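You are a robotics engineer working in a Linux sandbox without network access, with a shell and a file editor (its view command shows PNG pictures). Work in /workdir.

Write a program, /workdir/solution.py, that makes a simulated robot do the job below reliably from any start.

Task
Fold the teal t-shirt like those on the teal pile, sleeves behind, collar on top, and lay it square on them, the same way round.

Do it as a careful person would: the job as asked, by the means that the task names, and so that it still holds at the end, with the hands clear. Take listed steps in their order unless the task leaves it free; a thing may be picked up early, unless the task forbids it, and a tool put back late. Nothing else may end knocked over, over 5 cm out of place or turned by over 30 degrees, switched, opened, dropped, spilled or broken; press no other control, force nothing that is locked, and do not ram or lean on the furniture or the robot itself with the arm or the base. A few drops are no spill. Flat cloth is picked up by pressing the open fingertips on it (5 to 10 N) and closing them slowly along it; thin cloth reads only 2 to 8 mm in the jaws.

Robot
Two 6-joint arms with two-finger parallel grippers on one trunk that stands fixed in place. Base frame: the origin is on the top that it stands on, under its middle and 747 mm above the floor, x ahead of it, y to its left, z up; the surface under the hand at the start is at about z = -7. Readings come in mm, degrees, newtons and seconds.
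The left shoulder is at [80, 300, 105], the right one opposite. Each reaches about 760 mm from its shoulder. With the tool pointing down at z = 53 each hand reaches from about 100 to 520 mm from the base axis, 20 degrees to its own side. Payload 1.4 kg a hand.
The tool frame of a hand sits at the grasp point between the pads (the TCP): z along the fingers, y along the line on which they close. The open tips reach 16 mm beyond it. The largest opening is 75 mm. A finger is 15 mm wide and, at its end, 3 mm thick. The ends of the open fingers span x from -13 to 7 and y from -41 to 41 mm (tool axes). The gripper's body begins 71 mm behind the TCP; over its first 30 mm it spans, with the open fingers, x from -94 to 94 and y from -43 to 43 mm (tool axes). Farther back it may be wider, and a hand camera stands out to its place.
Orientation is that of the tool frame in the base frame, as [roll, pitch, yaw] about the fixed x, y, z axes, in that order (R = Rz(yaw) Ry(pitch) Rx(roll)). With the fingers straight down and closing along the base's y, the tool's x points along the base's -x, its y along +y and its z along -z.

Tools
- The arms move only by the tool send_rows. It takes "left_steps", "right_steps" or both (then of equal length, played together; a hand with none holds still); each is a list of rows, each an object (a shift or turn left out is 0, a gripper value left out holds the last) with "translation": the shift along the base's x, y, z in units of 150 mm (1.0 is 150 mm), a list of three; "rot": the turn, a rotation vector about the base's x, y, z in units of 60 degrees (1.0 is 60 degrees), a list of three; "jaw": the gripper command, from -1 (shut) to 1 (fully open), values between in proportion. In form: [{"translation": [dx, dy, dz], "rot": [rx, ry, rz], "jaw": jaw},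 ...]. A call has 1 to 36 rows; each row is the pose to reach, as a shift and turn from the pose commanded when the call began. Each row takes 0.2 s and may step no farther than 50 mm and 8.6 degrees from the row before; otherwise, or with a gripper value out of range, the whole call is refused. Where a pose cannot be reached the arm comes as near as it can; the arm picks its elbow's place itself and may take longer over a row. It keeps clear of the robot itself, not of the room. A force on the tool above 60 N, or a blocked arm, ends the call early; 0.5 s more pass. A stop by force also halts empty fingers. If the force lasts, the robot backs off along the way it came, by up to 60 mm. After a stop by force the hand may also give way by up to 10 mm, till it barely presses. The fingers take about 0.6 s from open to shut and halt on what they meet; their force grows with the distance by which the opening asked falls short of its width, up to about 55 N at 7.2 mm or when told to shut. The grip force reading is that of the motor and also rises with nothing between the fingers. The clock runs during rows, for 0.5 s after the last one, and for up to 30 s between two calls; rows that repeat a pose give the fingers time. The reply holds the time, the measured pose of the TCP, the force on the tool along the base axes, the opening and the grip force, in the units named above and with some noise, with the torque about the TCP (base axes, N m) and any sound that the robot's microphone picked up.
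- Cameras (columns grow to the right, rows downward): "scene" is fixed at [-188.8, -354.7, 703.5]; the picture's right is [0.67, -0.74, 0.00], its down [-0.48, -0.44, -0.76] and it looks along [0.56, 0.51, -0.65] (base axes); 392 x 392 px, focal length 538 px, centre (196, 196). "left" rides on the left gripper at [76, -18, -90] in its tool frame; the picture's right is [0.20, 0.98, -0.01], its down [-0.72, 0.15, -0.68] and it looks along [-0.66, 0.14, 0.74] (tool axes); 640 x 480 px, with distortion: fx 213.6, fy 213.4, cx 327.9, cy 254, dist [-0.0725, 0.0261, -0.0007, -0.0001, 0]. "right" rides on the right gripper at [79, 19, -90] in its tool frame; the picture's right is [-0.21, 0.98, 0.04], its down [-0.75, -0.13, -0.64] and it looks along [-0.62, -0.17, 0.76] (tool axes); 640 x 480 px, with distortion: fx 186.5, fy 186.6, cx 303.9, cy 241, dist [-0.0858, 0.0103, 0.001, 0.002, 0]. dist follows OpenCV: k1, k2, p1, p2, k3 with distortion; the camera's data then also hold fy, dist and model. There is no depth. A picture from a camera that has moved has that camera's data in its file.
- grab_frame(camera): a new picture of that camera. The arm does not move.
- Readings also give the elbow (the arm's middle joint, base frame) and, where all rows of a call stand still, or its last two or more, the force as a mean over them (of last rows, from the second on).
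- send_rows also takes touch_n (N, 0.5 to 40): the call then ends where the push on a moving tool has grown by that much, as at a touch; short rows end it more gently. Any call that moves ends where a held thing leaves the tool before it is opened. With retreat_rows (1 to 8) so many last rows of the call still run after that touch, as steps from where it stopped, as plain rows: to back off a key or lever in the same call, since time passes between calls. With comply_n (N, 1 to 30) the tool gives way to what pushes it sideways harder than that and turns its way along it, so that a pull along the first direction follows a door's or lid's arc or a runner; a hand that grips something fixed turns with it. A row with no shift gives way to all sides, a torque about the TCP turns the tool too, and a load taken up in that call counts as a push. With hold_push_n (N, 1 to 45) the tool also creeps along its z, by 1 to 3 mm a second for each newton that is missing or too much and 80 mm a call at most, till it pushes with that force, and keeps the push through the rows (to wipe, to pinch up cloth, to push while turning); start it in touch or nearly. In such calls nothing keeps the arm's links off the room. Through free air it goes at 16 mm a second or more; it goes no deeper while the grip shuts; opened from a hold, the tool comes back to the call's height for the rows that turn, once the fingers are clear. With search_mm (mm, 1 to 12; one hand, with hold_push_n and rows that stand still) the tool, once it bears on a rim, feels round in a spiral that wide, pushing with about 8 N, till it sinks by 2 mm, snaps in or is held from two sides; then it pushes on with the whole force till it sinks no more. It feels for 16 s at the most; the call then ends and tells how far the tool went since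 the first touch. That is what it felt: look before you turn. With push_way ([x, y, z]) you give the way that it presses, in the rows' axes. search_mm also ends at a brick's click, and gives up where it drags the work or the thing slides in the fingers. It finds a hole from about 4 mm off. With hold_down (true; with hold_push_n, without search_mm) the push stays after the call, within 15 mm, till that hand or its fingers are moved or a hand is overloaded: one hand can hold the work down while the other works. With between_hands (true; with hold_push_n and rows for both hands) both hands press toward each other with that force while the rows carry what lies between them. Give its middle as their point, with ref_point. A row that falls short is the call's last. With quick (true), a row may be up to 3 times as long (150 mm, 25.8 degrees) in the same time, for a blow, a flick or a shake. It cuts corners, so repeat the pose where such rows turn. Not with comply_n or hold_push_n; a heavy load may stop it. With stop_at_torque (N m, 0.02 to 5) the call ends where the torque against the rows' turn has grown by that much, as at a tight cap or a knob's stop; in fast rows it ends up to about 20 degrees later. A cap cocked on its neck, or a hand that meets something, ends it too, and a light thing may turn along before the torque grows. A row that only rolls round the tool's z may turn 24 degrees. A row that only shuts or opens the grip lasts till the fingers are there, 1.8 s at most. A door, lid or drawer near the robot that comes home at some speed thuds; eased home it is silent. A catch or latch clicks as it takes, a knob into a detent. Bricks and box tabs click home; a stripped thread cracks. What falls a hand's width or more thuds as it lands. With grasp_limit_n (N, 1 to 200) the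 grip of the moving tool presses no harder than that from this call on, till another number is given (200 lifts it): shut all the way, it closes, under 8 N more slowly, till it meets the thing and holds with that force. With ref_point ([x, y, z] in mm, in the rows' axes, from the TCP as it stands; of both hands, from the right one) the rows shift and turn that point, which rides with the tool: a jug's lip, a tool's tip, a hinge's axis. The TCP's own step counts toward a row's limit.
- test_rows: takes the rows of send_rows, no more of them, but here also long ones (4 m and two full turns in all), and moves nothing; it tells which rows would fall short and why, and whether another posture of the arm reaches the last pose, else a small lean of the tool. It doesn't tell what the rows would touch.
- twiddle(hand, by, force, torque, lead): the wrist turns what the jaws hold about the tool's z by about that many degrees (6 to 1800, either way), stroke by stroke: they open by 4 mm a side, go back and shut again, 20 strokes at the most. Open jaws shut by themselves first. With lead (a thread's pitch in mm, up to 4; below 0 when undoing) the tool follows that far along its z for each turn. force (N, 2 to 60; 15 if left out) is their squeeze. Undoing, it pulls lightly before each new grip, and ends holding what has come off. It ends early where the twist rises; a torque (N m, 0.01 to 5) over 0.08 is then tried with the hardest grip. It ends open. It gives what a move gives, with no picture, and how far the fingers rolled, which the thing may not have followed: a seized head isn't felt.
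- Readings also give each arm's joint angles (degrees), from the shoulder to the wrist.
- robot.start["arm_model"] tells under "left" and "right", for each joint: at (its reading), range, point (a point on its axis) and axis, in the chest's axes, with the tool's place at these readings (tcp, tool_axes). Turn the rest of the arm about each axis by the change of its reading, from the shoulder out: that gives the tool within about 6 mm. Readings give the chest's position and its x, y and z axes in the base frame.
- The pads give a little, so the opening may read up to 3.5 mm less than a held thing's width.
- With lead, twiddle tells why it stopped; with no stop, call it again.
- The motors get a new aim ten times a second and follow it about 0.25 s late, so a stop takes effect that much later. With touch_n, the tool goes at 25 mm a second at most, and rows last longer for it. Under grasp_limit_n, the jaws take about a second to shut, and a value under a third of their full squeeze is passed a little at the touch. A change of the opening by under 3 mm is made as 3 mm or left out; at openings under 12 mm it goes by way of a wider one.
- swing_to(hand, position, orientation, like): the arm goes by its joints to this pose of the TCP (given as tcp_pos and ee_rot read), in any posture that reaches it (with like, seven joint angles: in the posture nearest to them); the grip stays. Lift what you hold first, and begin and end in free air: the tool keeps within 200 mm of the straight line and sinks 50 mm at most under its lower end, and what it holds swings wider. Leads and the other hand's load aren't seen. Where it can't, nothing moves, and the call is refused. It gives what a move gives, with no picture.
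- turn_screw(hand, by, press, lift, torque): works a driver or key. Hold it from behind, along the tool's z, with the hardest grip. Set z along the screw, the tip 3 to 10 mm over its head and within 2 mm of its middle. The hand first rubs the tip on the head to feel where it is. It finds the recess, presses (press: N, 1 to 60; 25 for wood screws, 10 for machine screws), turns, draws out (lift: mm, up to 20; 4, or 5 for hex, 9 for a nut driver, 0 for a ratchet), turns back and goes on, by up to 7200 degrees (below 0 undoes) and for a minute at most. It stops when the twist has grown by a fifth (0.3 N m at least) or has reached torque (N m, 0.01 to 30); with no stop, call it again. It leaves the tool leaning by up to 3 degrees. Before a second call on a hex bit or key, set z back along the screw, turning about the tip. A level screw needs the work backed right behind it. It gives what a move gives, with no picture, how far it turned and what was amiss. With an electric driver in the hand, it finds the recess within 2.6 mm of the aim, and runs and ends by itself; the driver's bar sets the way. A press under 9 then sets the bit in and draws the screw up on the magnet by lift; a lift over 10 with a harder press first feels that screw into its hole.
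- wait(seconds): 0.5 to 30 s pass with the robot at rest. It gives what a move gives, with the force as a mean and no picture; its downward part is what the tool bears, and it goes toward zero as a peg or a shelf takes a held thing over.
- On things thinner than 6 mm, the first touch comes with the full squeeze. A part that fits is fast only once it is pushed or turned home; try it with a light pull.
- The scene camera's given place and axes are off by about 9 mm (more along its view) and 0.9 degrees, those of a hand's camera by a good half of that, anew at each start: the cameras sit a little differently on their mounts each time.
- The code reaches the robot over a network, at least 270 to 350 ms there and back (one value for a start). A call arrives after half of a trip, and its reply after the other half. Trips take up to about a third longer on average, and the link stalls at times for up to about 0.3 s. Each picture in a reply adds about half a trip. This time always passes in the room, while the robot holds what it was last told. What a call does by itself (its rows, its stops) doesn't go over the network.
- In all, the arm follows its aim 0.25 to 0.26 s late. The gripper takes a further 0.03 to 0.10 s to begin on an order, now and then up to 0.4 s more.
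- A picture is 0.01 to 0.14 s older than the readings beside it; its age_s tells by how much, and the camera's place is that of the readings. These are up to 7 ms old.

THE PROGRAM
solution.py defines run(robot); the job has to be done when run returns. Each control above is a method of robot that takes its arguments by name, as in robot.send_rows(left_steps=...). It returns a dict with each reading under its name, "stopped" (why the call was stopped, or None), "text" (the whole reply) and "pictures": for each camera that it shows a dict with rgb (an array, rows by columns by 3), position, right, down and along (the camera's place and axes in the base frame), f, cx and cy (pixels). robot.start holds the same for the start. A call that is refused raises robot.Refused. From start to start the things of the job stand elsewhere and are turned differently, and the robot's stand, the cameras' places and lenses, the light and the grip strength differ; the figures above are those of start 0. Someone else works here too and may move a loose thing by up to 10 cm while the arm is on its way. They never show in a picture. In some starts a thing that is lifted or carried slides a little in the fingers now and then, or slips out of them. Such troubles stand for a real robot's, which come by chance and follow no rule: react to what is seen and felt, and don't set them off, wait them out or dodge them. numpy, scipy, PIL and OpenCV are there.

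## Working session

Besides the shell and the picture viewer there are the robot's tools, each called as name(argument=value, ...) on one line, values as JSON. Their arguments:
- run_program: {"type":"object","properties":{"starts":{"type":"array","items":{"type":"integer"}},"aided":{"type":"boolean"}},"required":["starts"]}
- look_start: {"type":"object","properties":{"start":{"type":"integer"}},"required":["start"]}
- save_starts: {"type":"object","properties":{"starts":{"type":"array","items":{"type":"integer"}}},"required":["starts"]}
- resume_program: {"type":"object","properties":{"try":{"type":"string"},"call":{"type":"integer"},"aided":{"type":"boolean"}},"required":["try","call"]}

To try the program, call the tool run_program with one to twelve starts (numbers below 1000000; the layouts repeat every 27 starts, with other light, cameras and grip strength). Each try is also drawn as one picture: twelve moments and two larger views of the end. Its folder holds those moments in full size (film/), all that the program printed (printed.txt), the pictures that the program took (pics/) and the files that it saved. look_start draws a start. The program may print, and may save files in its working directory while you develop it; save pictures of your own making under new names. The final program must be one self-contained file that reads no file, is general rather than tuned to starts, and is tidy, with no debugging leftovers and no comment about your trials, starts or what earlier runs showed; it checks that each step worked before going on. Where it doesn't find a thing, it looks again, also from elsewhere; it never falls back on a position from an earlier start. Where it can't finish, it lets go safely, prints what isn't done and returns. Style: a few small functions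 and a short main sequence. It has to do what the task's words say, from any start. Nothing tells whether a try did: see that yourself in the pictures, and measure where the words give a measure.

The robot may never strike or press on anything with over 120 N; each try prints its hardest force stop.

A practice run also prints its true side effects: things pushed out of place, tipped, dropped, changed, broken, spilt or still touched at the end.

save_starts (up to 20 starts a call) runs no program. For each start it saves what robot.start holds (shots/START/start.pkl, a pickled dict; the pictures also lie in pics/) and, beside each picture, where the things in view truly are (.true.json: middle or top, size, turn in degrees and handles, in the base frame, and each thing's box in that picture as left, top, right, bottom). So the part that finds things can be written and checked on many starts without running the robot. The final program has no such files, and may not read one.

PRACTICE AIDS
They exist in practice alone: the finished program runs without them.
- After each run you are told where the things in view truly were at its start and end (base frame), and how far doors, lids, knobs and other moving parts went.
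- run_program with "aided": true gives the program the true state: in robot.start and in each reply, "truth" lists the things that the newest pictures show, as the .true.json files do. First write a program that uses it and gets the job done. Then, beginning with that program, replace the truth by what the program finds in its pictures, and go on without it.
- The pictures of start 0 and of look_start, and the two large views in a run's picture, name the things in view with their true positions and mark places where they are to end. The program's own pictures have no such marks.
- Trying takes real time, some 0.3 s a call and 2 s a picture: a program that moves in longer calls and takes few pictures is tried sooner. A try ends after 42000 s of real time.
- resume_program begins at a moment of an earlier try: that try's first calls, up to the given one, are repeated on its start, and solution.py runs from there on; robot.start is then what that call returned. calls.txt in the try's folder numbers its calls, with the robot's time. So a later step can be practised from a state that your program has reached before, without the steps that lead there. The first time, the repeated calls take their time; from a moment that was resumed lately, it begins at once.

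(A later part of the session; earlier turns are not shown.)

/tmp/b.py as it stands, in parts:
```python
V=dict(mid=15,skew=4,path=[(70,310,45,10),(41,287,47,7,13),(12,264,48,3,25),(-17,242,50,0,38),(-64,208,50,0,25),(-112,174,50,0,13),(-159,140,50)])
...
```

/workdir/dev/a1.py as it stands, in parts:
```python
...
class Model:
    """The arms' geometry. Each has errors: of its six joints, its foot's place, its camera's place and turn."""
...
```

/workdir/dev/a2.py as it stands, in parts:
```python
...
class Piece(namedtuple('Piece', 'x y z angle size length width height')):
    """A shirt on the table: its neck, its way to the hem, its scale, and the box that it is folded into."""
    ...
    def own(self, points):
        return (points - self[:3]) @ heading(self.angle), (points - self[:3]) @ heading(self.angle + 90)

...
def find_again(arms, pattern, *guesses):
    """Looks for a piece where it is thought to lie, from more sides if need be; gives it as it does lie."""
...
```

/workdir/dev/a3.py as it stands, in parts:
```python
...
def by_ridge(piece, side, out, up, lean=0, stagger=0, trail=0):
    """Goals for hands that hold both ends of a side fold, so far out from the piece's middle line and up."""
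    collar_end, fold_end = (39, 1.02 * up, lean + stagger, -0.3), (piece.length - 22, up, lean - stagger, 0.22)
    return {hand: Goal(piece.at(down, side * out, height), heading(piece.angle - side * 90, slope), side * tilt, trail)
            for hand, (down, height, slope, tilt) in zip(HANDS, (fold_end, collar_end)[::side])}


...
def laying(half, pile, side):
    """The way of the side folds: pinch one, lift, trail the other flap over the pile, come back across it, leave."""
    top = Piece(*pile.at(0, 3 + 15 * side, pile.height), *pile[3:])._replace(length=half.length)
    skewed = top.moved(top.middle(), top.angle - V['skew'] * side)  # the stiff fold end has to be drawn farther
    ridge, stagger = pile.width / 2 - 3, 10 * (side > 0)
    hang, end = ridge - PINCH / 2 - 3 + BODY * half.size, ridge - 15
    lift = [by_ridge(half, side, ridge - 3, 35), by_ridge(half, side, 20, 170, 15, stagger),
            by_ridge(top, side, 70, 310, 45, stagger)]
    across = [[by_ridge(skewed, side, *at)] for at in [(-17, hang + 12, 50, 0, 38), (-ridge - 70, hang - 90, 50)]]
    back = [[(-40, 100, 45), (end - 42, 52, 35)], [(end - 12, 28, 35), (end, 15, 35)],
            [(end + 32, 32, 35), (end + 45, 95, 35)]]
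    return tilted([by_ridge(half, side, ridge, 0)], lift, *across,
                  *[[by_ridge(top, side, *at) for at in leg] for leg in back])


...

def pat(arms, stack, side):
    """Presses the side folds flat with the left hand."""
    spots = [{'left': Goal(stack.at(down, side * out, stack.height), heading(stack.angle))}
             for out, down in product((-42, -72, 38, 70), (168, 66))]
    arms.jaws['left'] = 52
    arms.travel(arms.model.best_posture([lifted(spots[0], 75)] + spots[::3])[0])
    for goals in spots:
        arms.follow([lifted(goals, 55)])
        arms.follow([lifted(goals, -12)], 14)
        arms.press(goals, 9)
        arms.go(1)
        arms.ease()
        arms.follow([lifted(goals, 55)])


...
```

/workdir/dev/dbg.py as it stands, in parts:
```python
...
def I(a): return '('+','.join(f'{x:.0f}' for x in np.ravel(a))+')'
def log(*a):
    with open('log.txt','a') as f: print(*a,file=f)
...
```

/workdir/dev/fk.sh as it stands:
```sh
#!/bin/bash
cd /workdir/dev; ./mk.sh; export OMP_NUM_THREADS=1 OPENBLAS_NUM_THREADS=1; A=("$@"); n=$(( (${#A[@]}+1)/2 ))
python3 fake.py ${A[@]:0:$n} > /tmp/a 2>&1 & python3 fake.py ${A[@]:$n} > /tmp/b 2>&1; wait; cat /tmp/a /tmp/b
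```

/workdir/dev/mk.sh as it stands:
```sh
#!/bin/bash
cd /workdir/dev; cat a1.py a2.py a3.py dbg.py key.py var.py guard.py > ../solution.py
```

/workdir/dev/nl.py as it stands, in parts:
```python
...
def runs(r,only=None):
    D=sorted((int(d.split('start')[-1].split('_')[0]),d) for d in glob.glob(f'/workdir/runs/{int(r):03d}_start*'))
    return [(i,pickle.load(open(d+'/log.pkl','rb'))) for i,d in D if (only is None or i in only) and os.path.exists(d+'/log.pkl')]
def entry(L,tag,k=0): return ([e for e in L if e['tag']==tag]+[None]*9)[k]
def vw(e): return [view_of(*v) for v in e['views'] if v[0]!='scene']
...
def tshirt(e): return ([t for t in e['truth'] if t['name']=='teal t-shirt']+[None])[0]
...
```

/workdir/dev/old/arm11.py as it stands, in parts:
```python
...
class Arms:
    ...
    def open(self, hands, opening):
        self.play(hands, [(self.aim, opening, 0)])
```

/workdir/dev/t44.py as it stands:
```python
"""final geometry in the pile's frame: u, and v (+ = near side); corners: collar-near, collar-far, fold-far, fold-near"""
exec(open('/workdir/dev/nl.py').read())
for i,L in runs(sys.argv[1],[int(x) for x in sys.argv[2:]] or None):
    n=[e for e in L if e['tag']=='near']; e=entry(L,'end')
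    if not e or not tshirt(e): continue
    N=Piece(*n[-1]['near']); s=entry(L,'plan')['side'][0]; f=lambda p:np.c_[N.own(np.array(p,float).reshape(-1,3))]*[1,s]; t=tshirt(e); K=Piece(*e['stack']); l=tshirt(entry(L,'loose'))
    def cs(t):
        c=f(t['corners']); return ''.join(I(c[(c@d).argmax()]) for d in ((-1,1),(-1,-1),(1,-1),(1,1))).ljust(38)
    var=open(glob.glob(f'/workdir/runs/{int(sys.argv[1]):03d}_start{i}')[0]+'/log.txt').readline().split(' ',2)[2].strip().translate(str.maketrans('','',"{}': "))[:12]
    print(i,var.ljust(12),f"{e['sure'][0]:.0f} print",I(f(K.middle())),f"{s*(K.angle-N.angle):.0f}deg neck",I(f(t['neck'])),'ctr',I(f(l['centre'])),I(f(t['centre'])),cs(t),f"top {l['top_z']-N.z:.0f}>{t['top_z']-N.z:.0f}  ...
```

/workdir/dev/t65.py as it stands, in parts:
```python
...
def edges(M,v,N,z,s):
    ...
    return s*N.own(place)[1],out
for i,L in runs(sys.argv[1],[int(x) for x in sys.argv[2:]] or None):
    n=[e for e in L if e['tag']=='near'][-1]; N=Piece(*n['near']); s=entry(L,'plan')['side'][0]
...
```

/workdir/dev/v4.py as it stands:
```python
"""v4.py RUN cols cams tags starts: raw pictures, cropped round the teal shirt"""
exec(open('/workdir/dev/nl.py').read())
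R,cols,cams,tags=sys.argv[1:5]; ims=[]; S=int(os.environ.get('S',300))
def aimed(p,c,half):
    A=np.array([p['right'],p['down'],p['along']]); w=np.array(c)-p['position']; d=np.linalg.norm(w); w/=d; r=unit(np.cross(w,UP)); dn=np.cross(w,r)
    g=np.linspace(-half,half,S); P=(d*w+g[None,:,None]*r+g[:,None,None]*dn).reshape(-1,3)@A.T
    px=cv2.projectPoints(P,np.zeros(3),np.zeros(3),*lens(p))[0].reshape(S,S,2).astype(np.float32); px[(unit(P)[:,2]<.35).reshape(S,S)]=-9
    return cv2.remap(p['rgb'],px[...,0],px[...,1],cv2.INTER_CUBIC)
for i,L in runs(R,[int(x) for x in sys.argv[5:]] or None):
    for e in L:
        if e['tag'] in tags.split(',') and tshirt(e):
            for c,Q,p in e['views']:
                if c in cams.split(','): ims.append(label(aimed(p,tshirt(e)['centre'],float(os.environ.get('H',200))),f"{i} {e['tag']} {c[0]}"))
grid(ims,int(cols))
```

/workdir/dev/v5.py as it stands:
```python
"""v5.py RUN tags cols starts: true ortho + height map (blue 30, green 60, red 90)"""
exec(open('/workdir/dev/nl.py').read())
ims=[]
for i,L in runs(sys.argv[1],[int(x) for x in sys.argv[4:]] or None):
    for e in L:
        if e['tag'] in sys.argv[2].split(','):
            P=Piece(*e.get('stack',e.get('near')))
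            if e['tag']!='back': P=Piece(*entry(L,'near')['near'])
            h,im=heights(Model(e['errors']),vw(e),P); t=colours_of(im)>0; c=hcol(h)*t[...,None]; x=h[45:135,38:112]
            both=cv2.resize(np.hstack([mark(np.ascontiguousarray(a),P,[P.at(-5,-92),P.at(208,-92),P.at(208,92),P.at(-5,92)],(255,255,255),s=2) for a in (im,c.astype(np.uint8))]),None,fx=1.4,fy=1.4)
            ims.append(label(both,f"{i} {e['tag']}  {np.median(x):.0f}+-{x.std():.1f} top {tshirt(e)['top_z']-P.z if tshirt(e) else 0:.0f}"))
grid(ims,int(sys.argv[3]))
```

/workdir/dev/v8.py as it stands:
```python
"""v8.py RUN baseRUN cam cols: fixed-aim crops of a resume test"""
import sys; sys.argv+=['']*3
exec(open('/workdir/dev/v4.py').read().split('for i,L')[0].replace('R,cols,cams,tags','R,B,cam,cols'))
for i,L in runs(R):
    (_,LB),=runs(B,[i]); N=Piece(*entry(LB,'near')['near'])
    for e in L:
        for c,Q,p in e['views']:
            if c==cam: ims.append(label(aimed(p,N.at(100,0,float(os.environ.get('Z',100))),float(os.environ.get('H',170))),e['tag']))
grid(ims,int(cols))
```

View /workdir/dev/m.png

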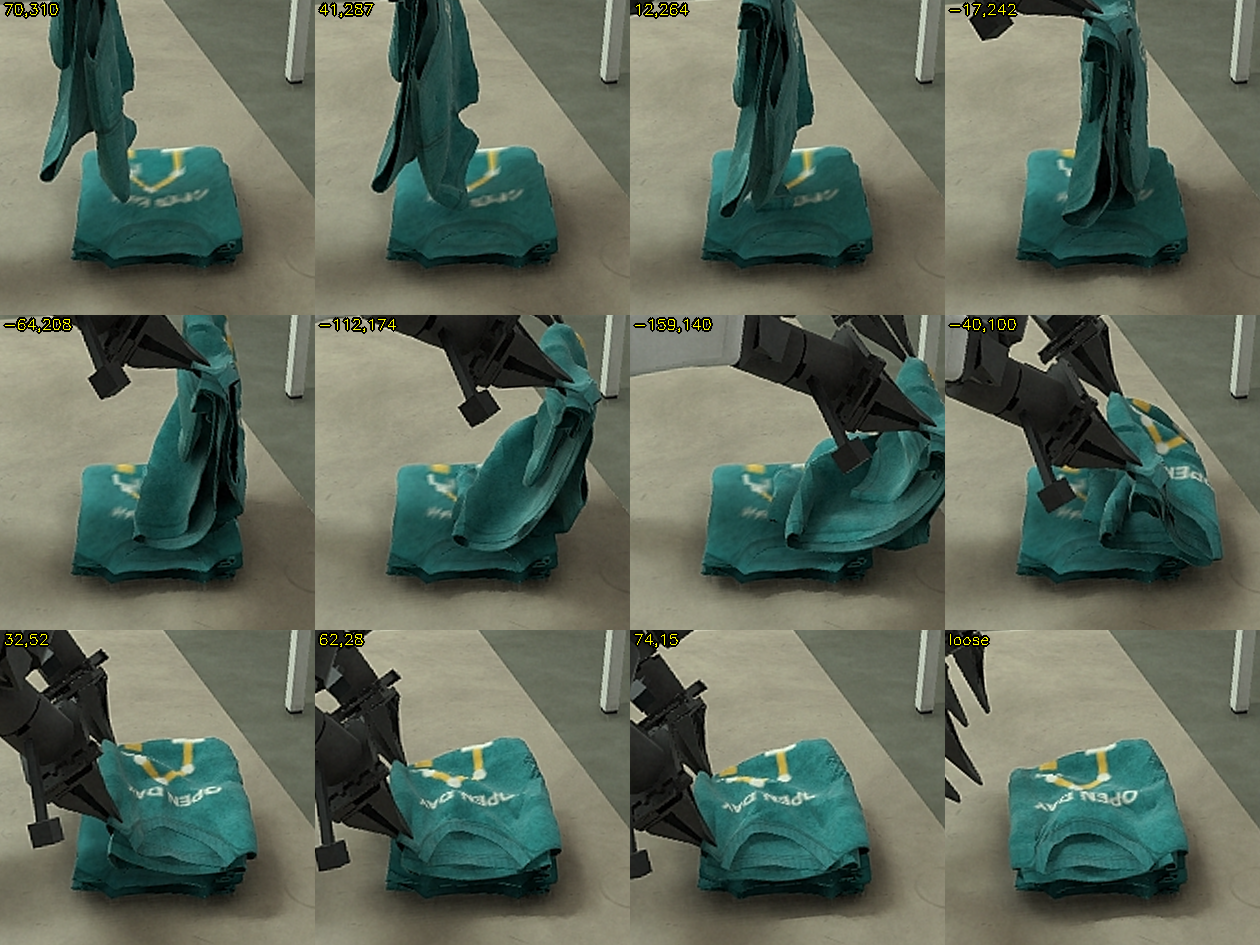

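```bash
cd /workdir/dev && export OMP_NUM_THREADS=1; for R in 025 027; do f=$(ls -d ../runs/${R}_start* | head -1); grep -A8 "^def laying" $f/solution.py | grep "V\["; grep "^V *=" $f/solution.py | cut -c1-300; python3 t44.py $R | cut -c1-18,44-150; python3 t65.py $R | grep end | sed -E 's/far ([^ ]*) .*\| near ([^ ]*) ([^ ]*) ([^ ]*)/\1 \4/' | tr '\n' ';'; echo; done
```

```text
    top = Piece(*pile.at(2, 3 + side * V['mid'], pile.height), *pile[3:])._replace(length=half.length)
    edge, skew = pile.width / 2, V['skew']
    hang, end = edge + V['wide'] - PINCH / 2 - 3 + 167 * half.size, edge - 17
    over = [(flap - edge + 12 - V['land'], hang + 12, 50, 0, 38), (V['far'][0], hang - V['far'][1], 50)]
V = dict(mid=9, skew=3, wide=-2, land=25, far=(-133, 90), first=(70, 310), H=250, uc=39, uf=22, t2=0, longer=5, F2=10, least=3.9, drag=25)
1620 land25       k (14,-1) ctr (130,-3) (131,-8) (8,80)(38,-108)(244,-97)(216,94)       top 66>51 z 37 open 0.31 pile (105,7
1622 land12,far(- k (8,2) ctr (118,-12) (119,-18) (3,86)(14,-119)(228,-124)(214,94)      top 68>52 z 32 open 0.34 pile (103,6
1623 land25       k (1,8) ctr (116,4) (117,-1) (10,98)(25,-85)(219,-88)(211,87)       top 83>60 z 40 open 0.29 pile (102,8) h
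1624 land12,far(- k (11,10) ctr (119,3) (120,0) (21,98)(35,-104)(213,-78)(216,97)      top 81>61 z 36 open 0.29 pile (108,10)
1626 land12,far(- k (-0,-2) ctr (109,-13) (111,-17) (4,81)(6,-106)(195,-115)(200,89)       top 76>56 z 35 open 0.3 pile (103,
1627 land25       k (7,2) ctr (122,-1) (123,-5) (0,82)(26,-95)(226,-100)(213,92)       top 64>52 z 37 open 0.3 pile (101,7) h
1628 land12,far(- k (-0,4) ctr (113,-6) (114,-10) (-2,81)(22,-115)(216,-101)(207,83)     top 69>50 z 35 open 0.3 pile (101,-1
1629 land12,far(- ck (12,-7) ctr (127,-8) (128,-13) (1,72)(20,-86)(227,-104)(205,94)       top 67>56 z 38 open 0.29 pile (108
1630 land25       k (5,11) ctr (119,7) (120,3) (5,92)(25,-96)(214,-93)(214,101)       top 74>55 z 39 open 0.3 pile (108,17) h
1633 land12,far(- eck (-1,7) ctr (108,-4) (110,-9) (11,91)(-0,-97)(206,-95)(209,89)       top 70>55 z 34 open 0.3 pile (101,2
1639 land12,far(- eck (4,3) ctr (114,-7) (116,-8) (1,85)(13,-97)(219,-97)(215,75)        top 74>56 z 38 open 0.3 pile (104,-7
1620 end  -5:(-112,-114) 105:(96,98);
    top = Piece(*pile.at(0, 3 + side * V['mid'], pile.height), *pile[3:])._replace(length=half.length)
    hang, end = edge + V['wide'] - PINCH / 2 - 3 + 167 * half.size, edge - 17
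    over = [(flap - edge + 12 - V['land'], hang + 12, 50, 38), (V['far'][0], hang - V['far'][1], 50)]
V = dict(st=10, l0=15, mid=9, wide=-2, land=25, far=(-133, 90), first=(70, 310), H=250, uc=39, uf=22, t2=0, longer=3, F2=10, least=3.9, drag=25)
1621 land8,far(-1 k (7,-2) ctr (122,2) (123,-3) (6,81)(21,-92)(227,-95)(212,85)        top 75>54 z 37 open 0.29 pile (103,5) 
1625 land2,far(-1 ck (-7,15) ctr (98,6) (97,4) (6,103)(-16,-76)(194,-86)(191,94)      top 77>55 z 39 open 0.28 pile (99,2) he
1631 land8,far(-1 k (2,2) ctr (107,2) (108,-3) (-8,88)(11,-77)(201,-81)(202,80)       top 86>64 z 38 open 0.26 pile (96,2) he
1632 land2,far(-1 k (1,-3) ctr (113,-5) (115,-10) (10,82)(23,-97)(213,-103)(207,85)      top 70>51 z 34 open 0.29 pile (101,-
1634 land8,far(-1 ck (-2,6) ctr (102,6) (102,-1) (14,93)(-12,-78)(199,-72)(202,78)      top 77>58 z 38 open 0.27 pile (101,1)
1635 land15,far(- ck (5,0) ctr (121,8) (123,2) (9,80)(-6,-53)(220,-61)(203,91)        top 95>72 z 44 open 0.26 pile (102,3) h
1636 land15,far(- k (4,6) ctr (112,3) (112,-2) (-11,76)(-2,-77)(201,-99)(204,90)      top 73>53 z 36 open 0.28 pile (100,3) h
1637 land2,far(-1 eck (-5,12) ctr (110,0) (110,-3) (9,95)(9,-98)(212,-81)(211,88)         top 74>55 z 36 open 0.29 pile (103,
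1638 land15,far(- k (6,6) ctr (117,6) (118,1) (-2,92)(39,-101)(212,-96)(210,92)      top 74>53 z 37 open 0.3 pile (102,7) hem
1643 land2,far(-1 eck (-2,-2) ctr (109,-6) (110,-12) (-2,82)(4,-93)(199,-104)(210,83)       top 74>52 z 35 open 0.29 pile (10
1645 land8,far(-1 ck (5,-12) ctr (104,-5) (106,-11) (16,77)(-10,-84)(202,-66)(199,70)      top 80>60 z 37 open 0.26 pile (104
1646 land15,far(- ck (-5,13) ctr (101,6) (102,2) (-11,91)(-4,-80)(179,-93)(198,87)      top 81>61 z 37 open 0.27 pile (98,8) 
1621 end  7:(-98,-99) 122:(92,96);1625 end  30:(-104,-107) 30:(96,99);1631 end  -16:(-88,-96) 110:(94,96);1632 end  -21:(-96,-100) 104:(98,101);1634 end  2:(-90,-92) 112:(95,98);1635 end  2:(-84,-92) 113:(94,96);1636 end  -105:(-98,-102) 196:(94,100);1637 end  -28:(-94,-98) 88:(98,101);1638 end  -11:(-104,-106) 100:(102,102);1643 end  2:(-104,-106) 106:(90,96);1645 end  3:(-94,-98) 110:(88,94);1646 end  6:(-92,-94) 103:(96,100);Traceback (most recent call last):
  File "/workdir/dev/t65.py", line 15, in <module>
    n=[e for e in L if e['tag']=='near'][-1]; N=Piece(*n['near']); s=entry(L,'plan')['side'][0]
      ~~~~~~~~~~~~~~~~~~~~~~~~~~~~~~~~~~^^^^
IndexError: list index out of range
```

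```bash
cd /workdir/dev && cp a3.py old/a3_029.py && python3 - <<'E'
s=open('a3.py').read()
s=s.replace("3 + 15 * side","3 + V['mid'] * side").replace("pile.width / 2 - 3, 10 *","pile.width / 2 - 6, 10 *")
s=s.replace("by_ridge(top, side, 70, 310, 45, stagger)","by_ridge(top, side, 70 + V['land'], 310, 45, stagger)")
s=s.replace("[(-17, hang + 12, 50, 0, 38), (-ridge - 70, hang - 90, 50)]","[(V['land'] - 17, hang + 12, 50, 0, 38), (-ridge - V['far'], hang - 90, 50)]")
s=s.replace("def pat(arms, stack, side):","def pat(arms, stack, side, rows):").replace("product((-42, -72, 38, 70), (168, 66))","product(rows, (168, 66))")
s=s.replace("    pat(arms, stack, side)\n","    pat(arms, stack, side, (42, -42))\n    (lambda: find_again(arms, pattern, stack))()\n    pat(arms, stack, side, (-70, 70))\n")
open('a3.py','w').write(s)
E
cat > var.py <<'E'
VARIANTS={k:{'land':32} for k in (0,4,6,9,11,22)}; V={'skew':3,'mid':12,'land':16,'far':66}
E
sed -i "s/    n=\[e for e in L if e\['tag'\]=='near'\]\[-1\]; N=/    if not entry(L,'end'): continue\n    n=[e for e in L if e['tag']=='near'][-1]; N=/" t65.py
./fk.sh 0 4 9 22 2>&1 | cut -c1-200; ./mk.sh
```

```text
0 sim 288 cpu 48 (387,331,-5) (370,140,80) (375,-180,42) 1 (0,60,24) (13,9,1,2,6,5) 141s:24floor0.4 141s:PILE-20l4 146s:PILE-14l4
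4 sim 291 cpu 39 (327,422,-5) (370,140,80) (375,-180,42) 1 (0,61,24) (13,9,1,2,6,5) 143s:24floor0.4 143s:PILE-20l4 148s:PILE-14l4
9 sim 290 cpu 43 (362,438,48) (370,180,80) (390,-135,42) 1 (0,35,51) (12,41,1,2,9,8) 143s:PILE-10l4 148s:PILE-6l4
22 sim 290 cpu 29 (334,431,-3) (370,180,80) (390,-135,42) 1 (0,36,51) (12,41,1,2,9,8) 142s:PILE-10l4 147s:PILE-6l4
```

run_program(starts=[1944,1945,1947,1948,1950,1951,1953,1955,1956,1958,1959,1966], aided=true)

```text
start 1944: the program ran to its end; ended at 378 s after 157 calls; force stops 0; side effects: none; picture: runs/032_start1944/film.png
truly, at the start (base frame, mm): teal t-shirt middle [320.0, -64.0, -5.0], its own corners (two of the hem, then the upper outer ends) [[555.0, -226.0, -6.0], [548.0, 107.0, -5.0], [201.0, 186.0, -5.0], [210.0, -318.0, -5.0]], the middle of its top edge [117.0, -68.0, -6.0], 100% lying open; folded teal t-shirt middle [379.0, 332.0, 22.0]; folded teal t-shirt middle [385.0, 326.0, 2.0]
truly, at the end (base frame, mm): teal t-shirt middle [398.0, 317.0, 33.0], its own corners (two of the hem, then the upper outer ends) [[300.0, 313.0, 27.0], [301.0, 337.0, 23.0], [372.0, 249.0, 37.0], [357.0, 355.0, 22.0]], the middle of its top edge [291.0, 313.0, 34.0], 25% lying open; folded teal t-shirt middle [388.0, 320.0, 14.0]; folded teal t-shirt middle [395.0, 316.0, -1.0]

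start 1945: the program ran to its end; ended at 366 s after 145 calls; force stops 0; side effects: none; picture: runs/032_start1945/film.png
truly, at the start (base frame, mm): teal t-shirt middle [304.0, -23.0, 1.0], its own corners (two of the hem, then the upper outer ends) [[544.0, -177.0, 1.0], [527.0, 156.0, 1.0], [177.0, 223.0, 1.0], [203.0, -280.0, 1.0]], the middle of its top edge [102.0, -33.0, 1.0], 100% lying open; folded teal t-shirt middle [391.0, 409.0, 29.0]; folded teal t-shirt middle [396.0, 403.0, 9.0]
truly, at the end (base frame, mm): teal t-shirt middle [398.0, 409.0, 40.0], its own corners (two of the hem, then the upper outer ends) [[312.0, 440.0, 32.0], [333.0, 449.0, 34.0], [373.0, 353.0, 37.0], [386.0, 435.0, 29.0]], the middle of its top edge [292.0, 421.0, 42.0], 25% lying open; folded teal t-shirt middle [389.0, 413.0, 21.0]; folded teal t-shirt middle [396.0, 408.0, 6.0]

start 1947: the program ran to its end; ended at 355 s after 146 calls; force stops 0; side effects: none; picture: runs/032_start1947/film.png
truly, at the start (base frame, mm): teal t-shirt middle [359.0, 56.0, 1.0], its own corners (two of the hem, then the upper outer ends) [[618.0, -64.0, 1.0], [556.0, 263.0, 1.0], [200.0, 283.0, 2.0], [294.0, -213.0, 2.0]], the middle of its top edge [160.0, 18.0, 1.0], 100% lying open; folded teal t-shirt middle [419.0, 488.0, 29.0]; folded teal t-shirt middle [427.0, 486.0, 9.0]
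truly, at the end (base frame, mm): teal t-shirt middle [413.0, 498.0, 39.0], its own corners (two of the hem, then the upper outer ends) [[331.0, 493.0, 30.0], [321.0, 494.0, 31.0], [411.0, 436.0, 43.0], [369.0, 521.0, 29.0]], the middle of its top edge [307.0, 472.0, 36.0], 25% lying open; folded teal t-shirt middle [404.0, 501.0, 20.0]; folded teal t-shirt middle [413.0, 498.0, 6.0]

start 1948: the program ran to its end; ended at 353 s after 146 calls; force stops 0; side effects: none; picture: runs/032_start1948/film.png
truly, at the start (base frame, mm): teal t-shirt middle [314.0, -7.0, -2.0], its own corners (two of the hem, then the upper outer ends) [[561.0, -150.0, -3.0], [528.0, 181.0, -2.0], [176.0, 232.0, -2.0], [225.0, -270.0, -2.0]], the middle of its top edge [112.0, -27.0, -3.0], 100% lying open; folded teal t-shirt middle [319.0, 423.0, 25.0]; folded teal t-shirt middle [325.0, 417.0, 5.0]
truly, at the end (base frame, mm): teal t-shirt middle [329.0, 428.0, 35.0], its own corners (two of the hem, then the upper outer ends) [[240.0, 411.0, 28.0], [223.0, 425.0, 31.0], [313.0, 360.0, 35.0], [297.0, 464.0, 25.0]], the middle of its top edge [215.0, 436.0, 37.0], 27% lying open; folded teal t-shirt middle [324.0, 431.0, 17.0]; folded teal t-shirt middle [331.0, 428.0, 3.0]

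start 1950: the program ran to its end; ended at 309 s after 126 calls; force stops 1, the hardest at 60 N; side effects: none; picture: runs/032_start1950/film.png
truly, at the start (base frame, mm): teal t-shirt middle [316.0, 39.0, -6.0], its own corners (two of the hem, then the upper outer ends) [[586.0, -54.0, -6.0], [490.0, 265.0, -6.0], [134.0, 248.0, -5.0], [279.0, -235.0, -5.0]], the middle of its top edge [122.0, -19.0, -6.0], 100% lying open; folded teal t-shirt middle [367.0, 472.0, 22.0]; folded teal t-shirt middle [374.0, 467.0, 2.0]
truly, at the end (base frame, mm): teal t-shirt middle [355.0, 449.0, 32.0], its own corners (two of the hem, then the upper outer ends) [[273.0, 459.0, 22.0], [221.0, 444.0, 23.0], [358.0, 385.0, 31.0], [325.0, 495.0, 22.0]], the middle of its top edge [251.0, 422.0, 32.0], 27% lying open; folded teal t-shirt middle [349.0, 449.0, 13.0]; folded teal t-shirt middle [358.0, 448.0, -1.0]
Not done: putting the pile back in its place; a move was stopped: stopped in row 6 (left hand): the force on the tool passed its limit at 60 N (the readings are from after the stop); the commanded pose is now the measured one.

start 1951: the program ran to its end; ended at 358 s after 146 calls; force stops 0; side effects: none; picture: runs/032_start1951/film.png
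truly, at the start (base frame, mm): teal t-shirt middle [301.0, -50.0, 2.0], its own corners (two of the hem, then the upper outer ends) [[524.0, -228.0, 1.0], [541.0, 105.0, 2.0], [199.0, 208.0, 2.0], [174.0, -296.0, 2.0]], the middle of its top edge [99.0, -39.0, 1.0], 100% lying open; folded teal t-shirt middle [398.0, 363.0, 29.0]; folded teal t-shirt middle [405.0, 359.0, 9.0]
truly, at the end (base frame, mm): teal t-shirt middle [390.0, 373.0, 41.0], its own corners (two of the hem, then the upper outer ends) [[306.0, 370.0, 33.0], [280.0, 356.0, 37.0], [375.0, 308.0, 38.0], [378.0, 393.0, 29.0]], the middle of its top edge [284.0, 351.0, 43.0], 24% lying open; folded teal t-shirt middle [383.0, 380.0, 21.0]; folded teal t-shirt middle [390.0, 376.0, 6.0]

start 1953: the program ran to its end; ended at 336 s after 134 calls; force stops 0; side effects: none; picture: runs/032_start1953/film.png
truly, at the start (base frame, mm): teal t-shirt middle [392.0, -12.0, -2.0], its own corners (two of the hem, then the upper outer ends) [[638.0, -156.0, -2.0], [607.0, 175.0, -2.0], [254.0, 229.0, -1.0], [301.0, -273.0, -1.0]], the middle of its top edge [190.0, -30.0, -2.0], 100% lying open; folded teal t-shirt middle [357.0, 432.0, 26.0]; folded teal t-shirt middle [366.0, 433.0, 6.0]
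truly, at the end (base frame, mm): teal t-shirt middle [360.0, 429.0, 37.0], its own corners (two of the hem, then the upper outer ends) [[298.0, 365.0, 30.0], [303.0, 353.0, 35.0], [399.0, 376.0, 37.0], [328.0, 428.0, 29.0]], the middle of its top edge [290.0, 344.0, 37.0], 25% lying open; folded teal t-shirt middle [355.0, 424.0, 18.0]; folded teal t-shirt middle [363.0, 426.0, 3.0]

start 1955: the program ran to its end; ended at 357 s after 147 calls; force stops 0; side effects: none; picture: runs/032_start1955/film.png
truly, at the start (base frame, mm): teal t-shirt middle [323.0, -125.0, 1.0], its own corners (two of the hem, then the upper outer ends) [[561.0, -282.0, 0.0], [548.0, 51.0, 1.0], [200.0, 123.0, 1.0], [218.0, -381.0, 1.0]], the middle of its top edge [121.0, -132.0, 0.0], 100% lying open; folded teal t-shirt middle [418.0, 244.0, 28.0]
truly, at the end (base frame, mm): teal t-shirt middle [441.0, 245.0, 38.0], its own corners (two of the hem, then the upper outer ends) [[357.0, 219.0, 33.0], [351.0, 214.0, 35.0], [454.0, 186.0, 37.0], [384.0, 258.0, 28.0]], the middle of its top edge [336.0, 210.0, 41.0], 27% lying open; folded teal t-shirt middle [432.0, 246.0, 20.0]; folded teal t-shirt middle [440.0, 244.0, 5.0]

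start 1956: the program ran to its end; ended at 369 s after 157 calls; force stops 0; side effects: none; picture: runs/032_start1956/film.png
truly, at the start (base frame, mm): teal t-shirt middle [345.0, -71.0, -2.0], its own corners (two of the hem, then the upper outer ends) [[583.0, -222.0, -4.0], [567.0, 111.0, -3.0], [193.0, 133.0, -4.0], [239.0, -321.0, -3.0]], the middle of its top edge [149.0, -70.0, -4.0], 99% lying open; folded teal t-shirt middle [397.0, 334.0, 25.0]; folded teal t-shirt middle [404.0, 330.0, 5.0]
truly, at the end (base frame, mm): teal t-shirt middle [399.0, 347.0, 34.0], its own corners (two of the hem, then the upper outer ends) [[315.0, 333.0, 28.0], [295.0, 325.0, 33.0], [380.0, 286.0, 34.0], [359.0, 366.0, 26.0]], the middle of its top edge [289.0, 328.0, 39.0], 28% lying open; folded teal t-shirt middle [387.0, 349.0, 17.0]; folded teal t-shirt middle [394.0, 347.0, 2.0]

start 1958: the program ran to its end; ended at 335 s after 135 calls; force stops 0; side effects: none; picture: runs/032_start1958/film.png
truly, at the start (base frame, mm): teal t-shirt middle [357.0, 45.0, -5.0], its own corners (two of the hem, then the upper outer ends) [[615.0, -77.0, -6.0], [555.0, 251.0, -5.0], [199.0, 272.0, -5.0], [291.0, -224.0, -5.0]], the middle of its top edge [158.0, 8.0, -6.0], 100% lying open; folded teal t-shirt middle [386.0, 462.0, 23.0]; folded teal t-shirt middle [394.0, 459.0, 3.0]
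truly, at the end (base frame, mm): teal t-shirt middle [378.0, 458.0, 33.0], its own corners (two of the hem, then the upper outer ends) [[297.0, 417.0, 28.0], [294.0, 473.0, 36.0], [383.0, 399.0, 35.0], [326.0, 429.0, 30.0]], the middle of its top edge [278.0, 417.0, 34.0], 27% lying open; folded teal t-shirt middle [372.0, 458.0, 14.0]; folded teal t-shirt middle [381.0, 457.0, 0.0]

start 1959: the program ran to its end; ended at 356 s after 146 calls; force stops 0; side effects: none; picture: runs/032_start1959/film.png
truly, at the start (base frame, mm): teal t-shirt middle [299.0, -16.0, -5.0], its own corners (two of the hem, then the upper outer ends) [[546.0, -158.0, -5.0], [512.0, 173.0, -5.0], [159.0, 223.0, -4.0], [211.0, -279.0, -4.0]], the middle of its top edge [97.0, -37.0, -5.0], 100% lying open; folded teal t-shirt middle [392.0, 394.0, 23.0]; folded teal t-shirt middle [400.0, 391.0, 3.0]
truly, at the end (base frame, mm): teal t-shirt middle [393.0, 412.0, 33.0], its own corners (two of the hem, then the upper outer ends) [[303.0, 397.0, 25.0], [289.0, 400.0, 24.0], [397.0, 357.0, 30.0], [378.0, 440.0, 22.0]], the middle of its top edge [288.0, 388.0, 35.0], 26% lying open; folded teal t-shirt middle [391.0, 409.0, 15.0]; folded teal t-shirt middle [400.0, 406.0, 0.0]

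start 1966: the program ran to its end; ended at 327 s after 134 calls; force stops 0; side effects: none; picture: runs/032_start1966/film.png
truly, at the start (base frame, mm): teal t-shirt middle [317.0, 49.0, -5.0], its own corners (two of the hem, then the upper outer ends) [[575.0, -73.0, -5.0], [515.0, 254.0, -5.0], [159.0, 277.0, -4.0], [249.0, -219.0, -4.0]], the middle of its top edge [117.0, 13.0, -5.0], 100% lying open; folded teal t-shirt middle [326.0, 431.0, 23.0]; folded teal t-shirt middle [332.0, 425.0, 3.0]
truly, at the end (base frame, mm): teal t-shirt middle [320.0, 398.0, 32.0], its own corners (two of the hem, then the upper outer ends) [[225.0, 403.0, 26.0], [196.0, 406.0, 23.0], [316.0, 335.0, 32.0], [286.0, 440.0, 23.0]], the middle of its top edge [216.0, 390.0, 37.0], 27% lying open; folded teal t-shirt middle [320.0, 404.0, 14.0]; folded teal t-shirt middle [328.0, 401.0, 0.0]
```

```bash
cd /workdir/dev && export OMP_NUM_THREADS=1 && cat > t66.py <<'E'
"""best-view edges (median,max) of pile and stack; top"""
exec(open('/workdir/dev/t65.py').read().split('for i,L in')[0])
for i,L in runs(sys.argv[1],[int(x) for x in sys.argv[2:]] or None):
    if not entry(L,'end'): continue
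    n=[e for e in L if e['tag']=='near'][-1]; N=Piece(*n['near']); s=entry(L,'plan')['side'][0]; txt=''
    var=open(glob.glob(f'/workdir/runs/{int(sys.argv[1]):03d}_start{i}')[0]+'/log.txt').readline().split(' ',2)[2].strip().translate(str.maketrans('','',"{}': "))[:8]
    for e,z in ((n,20),(entry(L,'again'),42),(entry(L,'end'),40)):
        if not e or not e['views']: continue
        M=Model(e['errors']); R=np.array([edges(M,v,N,z,s)[1] for v in vw(e)[-6:]]); far=np.nanmax(R[:,0],0); near=np.nanmin(R[:,1],0); t=tshirt(e)
        txt+=f" | {e['tag']} {I(far)}{I(near)} w {I(near-far)}"+(f" top {t['top_z']-N.z:.0f} neck {s*N.own(np.array(t['neck']))[1]-(far[0]+near[0])/2:.0f}" if z>20 else '')
    print(i,var.ljust(7),txt)
E
(python3 v5.py 32 end 3 & python3 t44.py 32; python3 t66.py 32; wait); tail -8 ../runs/032_start1950/log.txt | cut -c1-250; tail -14 ../runs/032_start1950/calls.txt
```

```text
1944 land32       96 print (113,1) 2deg neck (7,5) ctr (114,10) (116,4) (17,93)(19,-84)(220,-67)(207,85)       top 75>60 z 41 open 0.25 pile (106,8) hems (18,7)(19,30)(86,-62)(78,45)
1945 None         93 print (112,7) -0deg neck (9,7) ctr (113,10) (114,7) (18,95)(1,-64)(214,-69)(215,81)        top 72>62 z 39 open 0.26 pile (105,9) hems (25,28)(47,40)(95,-51)(99,32)
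1947 None         94 print (108,7) 1deg neck (1,8) ctr (107,11) (110,5) (11,94)(10,-66)(207,-62)(203,92)       top 84>63 z 41 open 0.25 pile (102,12) hems (29,25)(21,28)(91,-52)(73,41)
1948 land32       97 print (107,19) 1deg neck (3,25) ctr (115,10) (116,8) (10,104)(13,-73)(214,-75)(213,90)      top 74>56 z 38 open 0.27 pile (109,12) hems (26,-2)(9,13)(93,-58)(85,47)
1950 land32       97 print (110,6) 1deg neck (3,2) ctr (109,-1) (110,-4) (-13,76)(14,-91)(203,-89)(205,78)      top 84>57 z 36 open 0.27 pile (104,-4) hems (34,31)(-18,34)(93,-65)(96,50)
1951 None         93 print (109,6) 5deg neck (2,2) ctr (106,8) (108,2) (-7,76)(8,-73)(211,-62)(198,83)        top 74>65 z 42 open 0.24 pile (102,10) hems (24,16)(-3,9)(80,-58)(100,25)
1953 land32       94 print (107,13) 1deg neck (4,5) ctr (112,9) (114,6) (8,85)(16,-73)(220,-55)(211,90)        top 79>66 z 40 open 0.25 pile (107,7) hems (23,11)(20,-1)(100,-57)(93,31)
1955 land32       97 print (108,12) 3deg neck (-10,5) ctr (101,6) (102,1) (-14,74)(-6,-79)(200,-76)(193,88)      top 72>60 z 39 open 0.27 pile (94,4) hems (15,8)(7,4)(93,-58)(53,34)
1956 None         97 print (112,6) 2deg neck (2,-4) ctr (112,-5) (113,-9) (-1,74)(22,-111)(214,-96)(210,81)      top 75>52 z 34 open 0.29 pile (102,-4) hems (29,-2)(7,-5)(79,-63)(79,18)
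1958 None         94 print (109,9) -0deg neck (1,7) ctr (105,7) (108,-0) (14,95)(6,-79)(215,-64)(211,80)        top 75>60 z 38 open 0.27 pile (101,2) hems (17,-1)(39,51)(86,-55)(47,-5)
1959 None         96 print (107,17) 0deg neck (-0,19) ctr (106,11) (106,10) (-8,94)(-8,-62)(190,-70)(202,93)       top 89>75 z 40 open 0.26 pile (102,5) hems (16,22)(4,31)(93,-45)(101,40)
1966 land32       98 print (108,4) -0deg neck (1,0) ctr (104,-3) (105,-8) (-18,73)(-11,-79)(202,-85)(206,76)     top 73>53 z 36 open 0.27 pile (107,-0) hems (12,11)(-17,19)(92,-68)(78,40)
1944 land32   | near (-86,-86)(86,96) w (172,183) | again (-80,-86)(90,96) w (170,181) top 60 neck 2 | end (-84,-88)(88,94) w (173,182) top 60 neck 3
1945 None     | near (-82,-84)(88,103) w (170,187) | again (-76,-80)(94,102) w (170,181) top 61 neck -0 | end (-78,-80)(92,99) w (171,179) top 62 neck 0
1947 None     | near (-88,-88)(86,96) w (173,185) | again (-81,-88)(98,100) w (180,189) top 63 neck 4 | end (-86,-92)(94,96) w (180,189) top 63 neck 4
1948 land32   | near (-82,-84)(88,94) w (171,178) | again (-82,-86)(96,100) w (179,186) top 57 neck 22 | end (-86,-88)(98,100) w (184,187) top 56 neck 19
1950 land32   | near (-86,-86)(88,96) w (173,182) | again (-82,-84)(96,98) w (177,181) top 57 neck -3 | end (-84,-86)(94,96) w (178,182) top 57 neck -3
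1951 None     | near (-86,-86)(88,95) w (174,182) | again (-82,-86)(92,96) w (174,182) top 66 neck -3 | end (-82,-86)(92,96) w (175,181) top 65 neck -3
1953 land32   | near (-86,-86)(88,94) w (173,181) | again (-74,-80)(94,96) w (168,177) top 67 neck -4 | end (-74,-80)(94,96) w (168,176) top 66 neck -6
1955 land32   | near (-84,-86)(88,92) w (171,179) | again (-82,-86)(98,100) w (179,185) top 62 neck -0 | end (-82,-86)(97,100) w (180,185) top 60 neck -2
1956 None     | near (-80,-80)(88,96) w (168,177) | again (-92,-99)(94,98) w (185,197) top 54 neck -3 | end (-92,-100)(94,96) w (187,197) top 52 neck -5
1958 None     | near (-86,-86)(90,94) w (175,181) | again (-82,-90)(100,104) w (183,193) top 59 neck 3 | end (-86,-92)(96,98) w (183,190) top 60 neck 2
1959 None     | near (-84,-84)(88,94) w (171,178) | again (-76,-79)(100,102) w (175,181) top 77 neck 8 | end (-76,-80)(100,102) w (177,183) top 75 neck 7
1966 land32   | near (-84,-86)(88,98) w (172,185) | again (-88,-90)(92,98) w (180,187) top 55 neck -0 | end (-90,-92)(92,96) w (182,187) top 53 neck -0
over 997 183.8 | l (412,270,273) err (6,4,-3) Fz 1.2 gap 5.0 | r (373,121,268) err (1,6,-7) Fz -6.8 gap 4.2 | slant 38.8 50.0 roll (66,-37)
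over 1090 187.8 | l (572,236,167) err (-1,-0,3) Fz -4.2 gap 5.0 | r (540,85,170) err (-2,-1,1) Fz 3.0 gap 4.2 | slant 36.2 50.2 roll (74,-57)
low 1182 192.1 | l (391,274,82) err (1,-2,-1) Fz -0.2 gap 5.0 | r (366,121,83) err (0,-1,-12) Fz 0.0 gap 4.2 | slant 32.6 33.0 roll (64,-28)
laid 1237 194.3 | l (349,280,45) err (2,-1,4) Fz 0.4 gap 5.0 | r (325,127,45) err (4,-1,3) Fz 2.0 gap 4.2 | slant 33.0 33.8 roll (60,-24)
loose 1302 198.1 | l (305,287,125) err (6,3,4) Fz -3.9 gap 27.0 | r (281,135,127) err (-5,7,-2) Fz -3.6 gap 27.2 | slant 30.4 36.7 roll (55,-18)
again 1677 piece (395,79,-5,82,1,215,184,60) sure (97)
end 1998 stack (399,79,-5,82,1,215,184,59) sure (97)
!!STOP 300.8 stopped in row 6 (left hand): the force on the tool passed its limit at 60 N (the readings are from after the stop); the commanded pose is now the measured one
113 271.9 s grab_frame
114 272.6 s grab_frame
115 276.8 s send_rows
116 277.2 s grab_frame
117 277.8 s grab_frame
118 281.8 s send_rows
119 282.1 s grab_frame
120 282.8 s grab_frame
121 288.5 s send_rows
122 290.2 s send_rows
123 298.7 s send_rows
124 300.8 s send_rows
125 306.7 s send_rows
126 308.5 s send_rows
```

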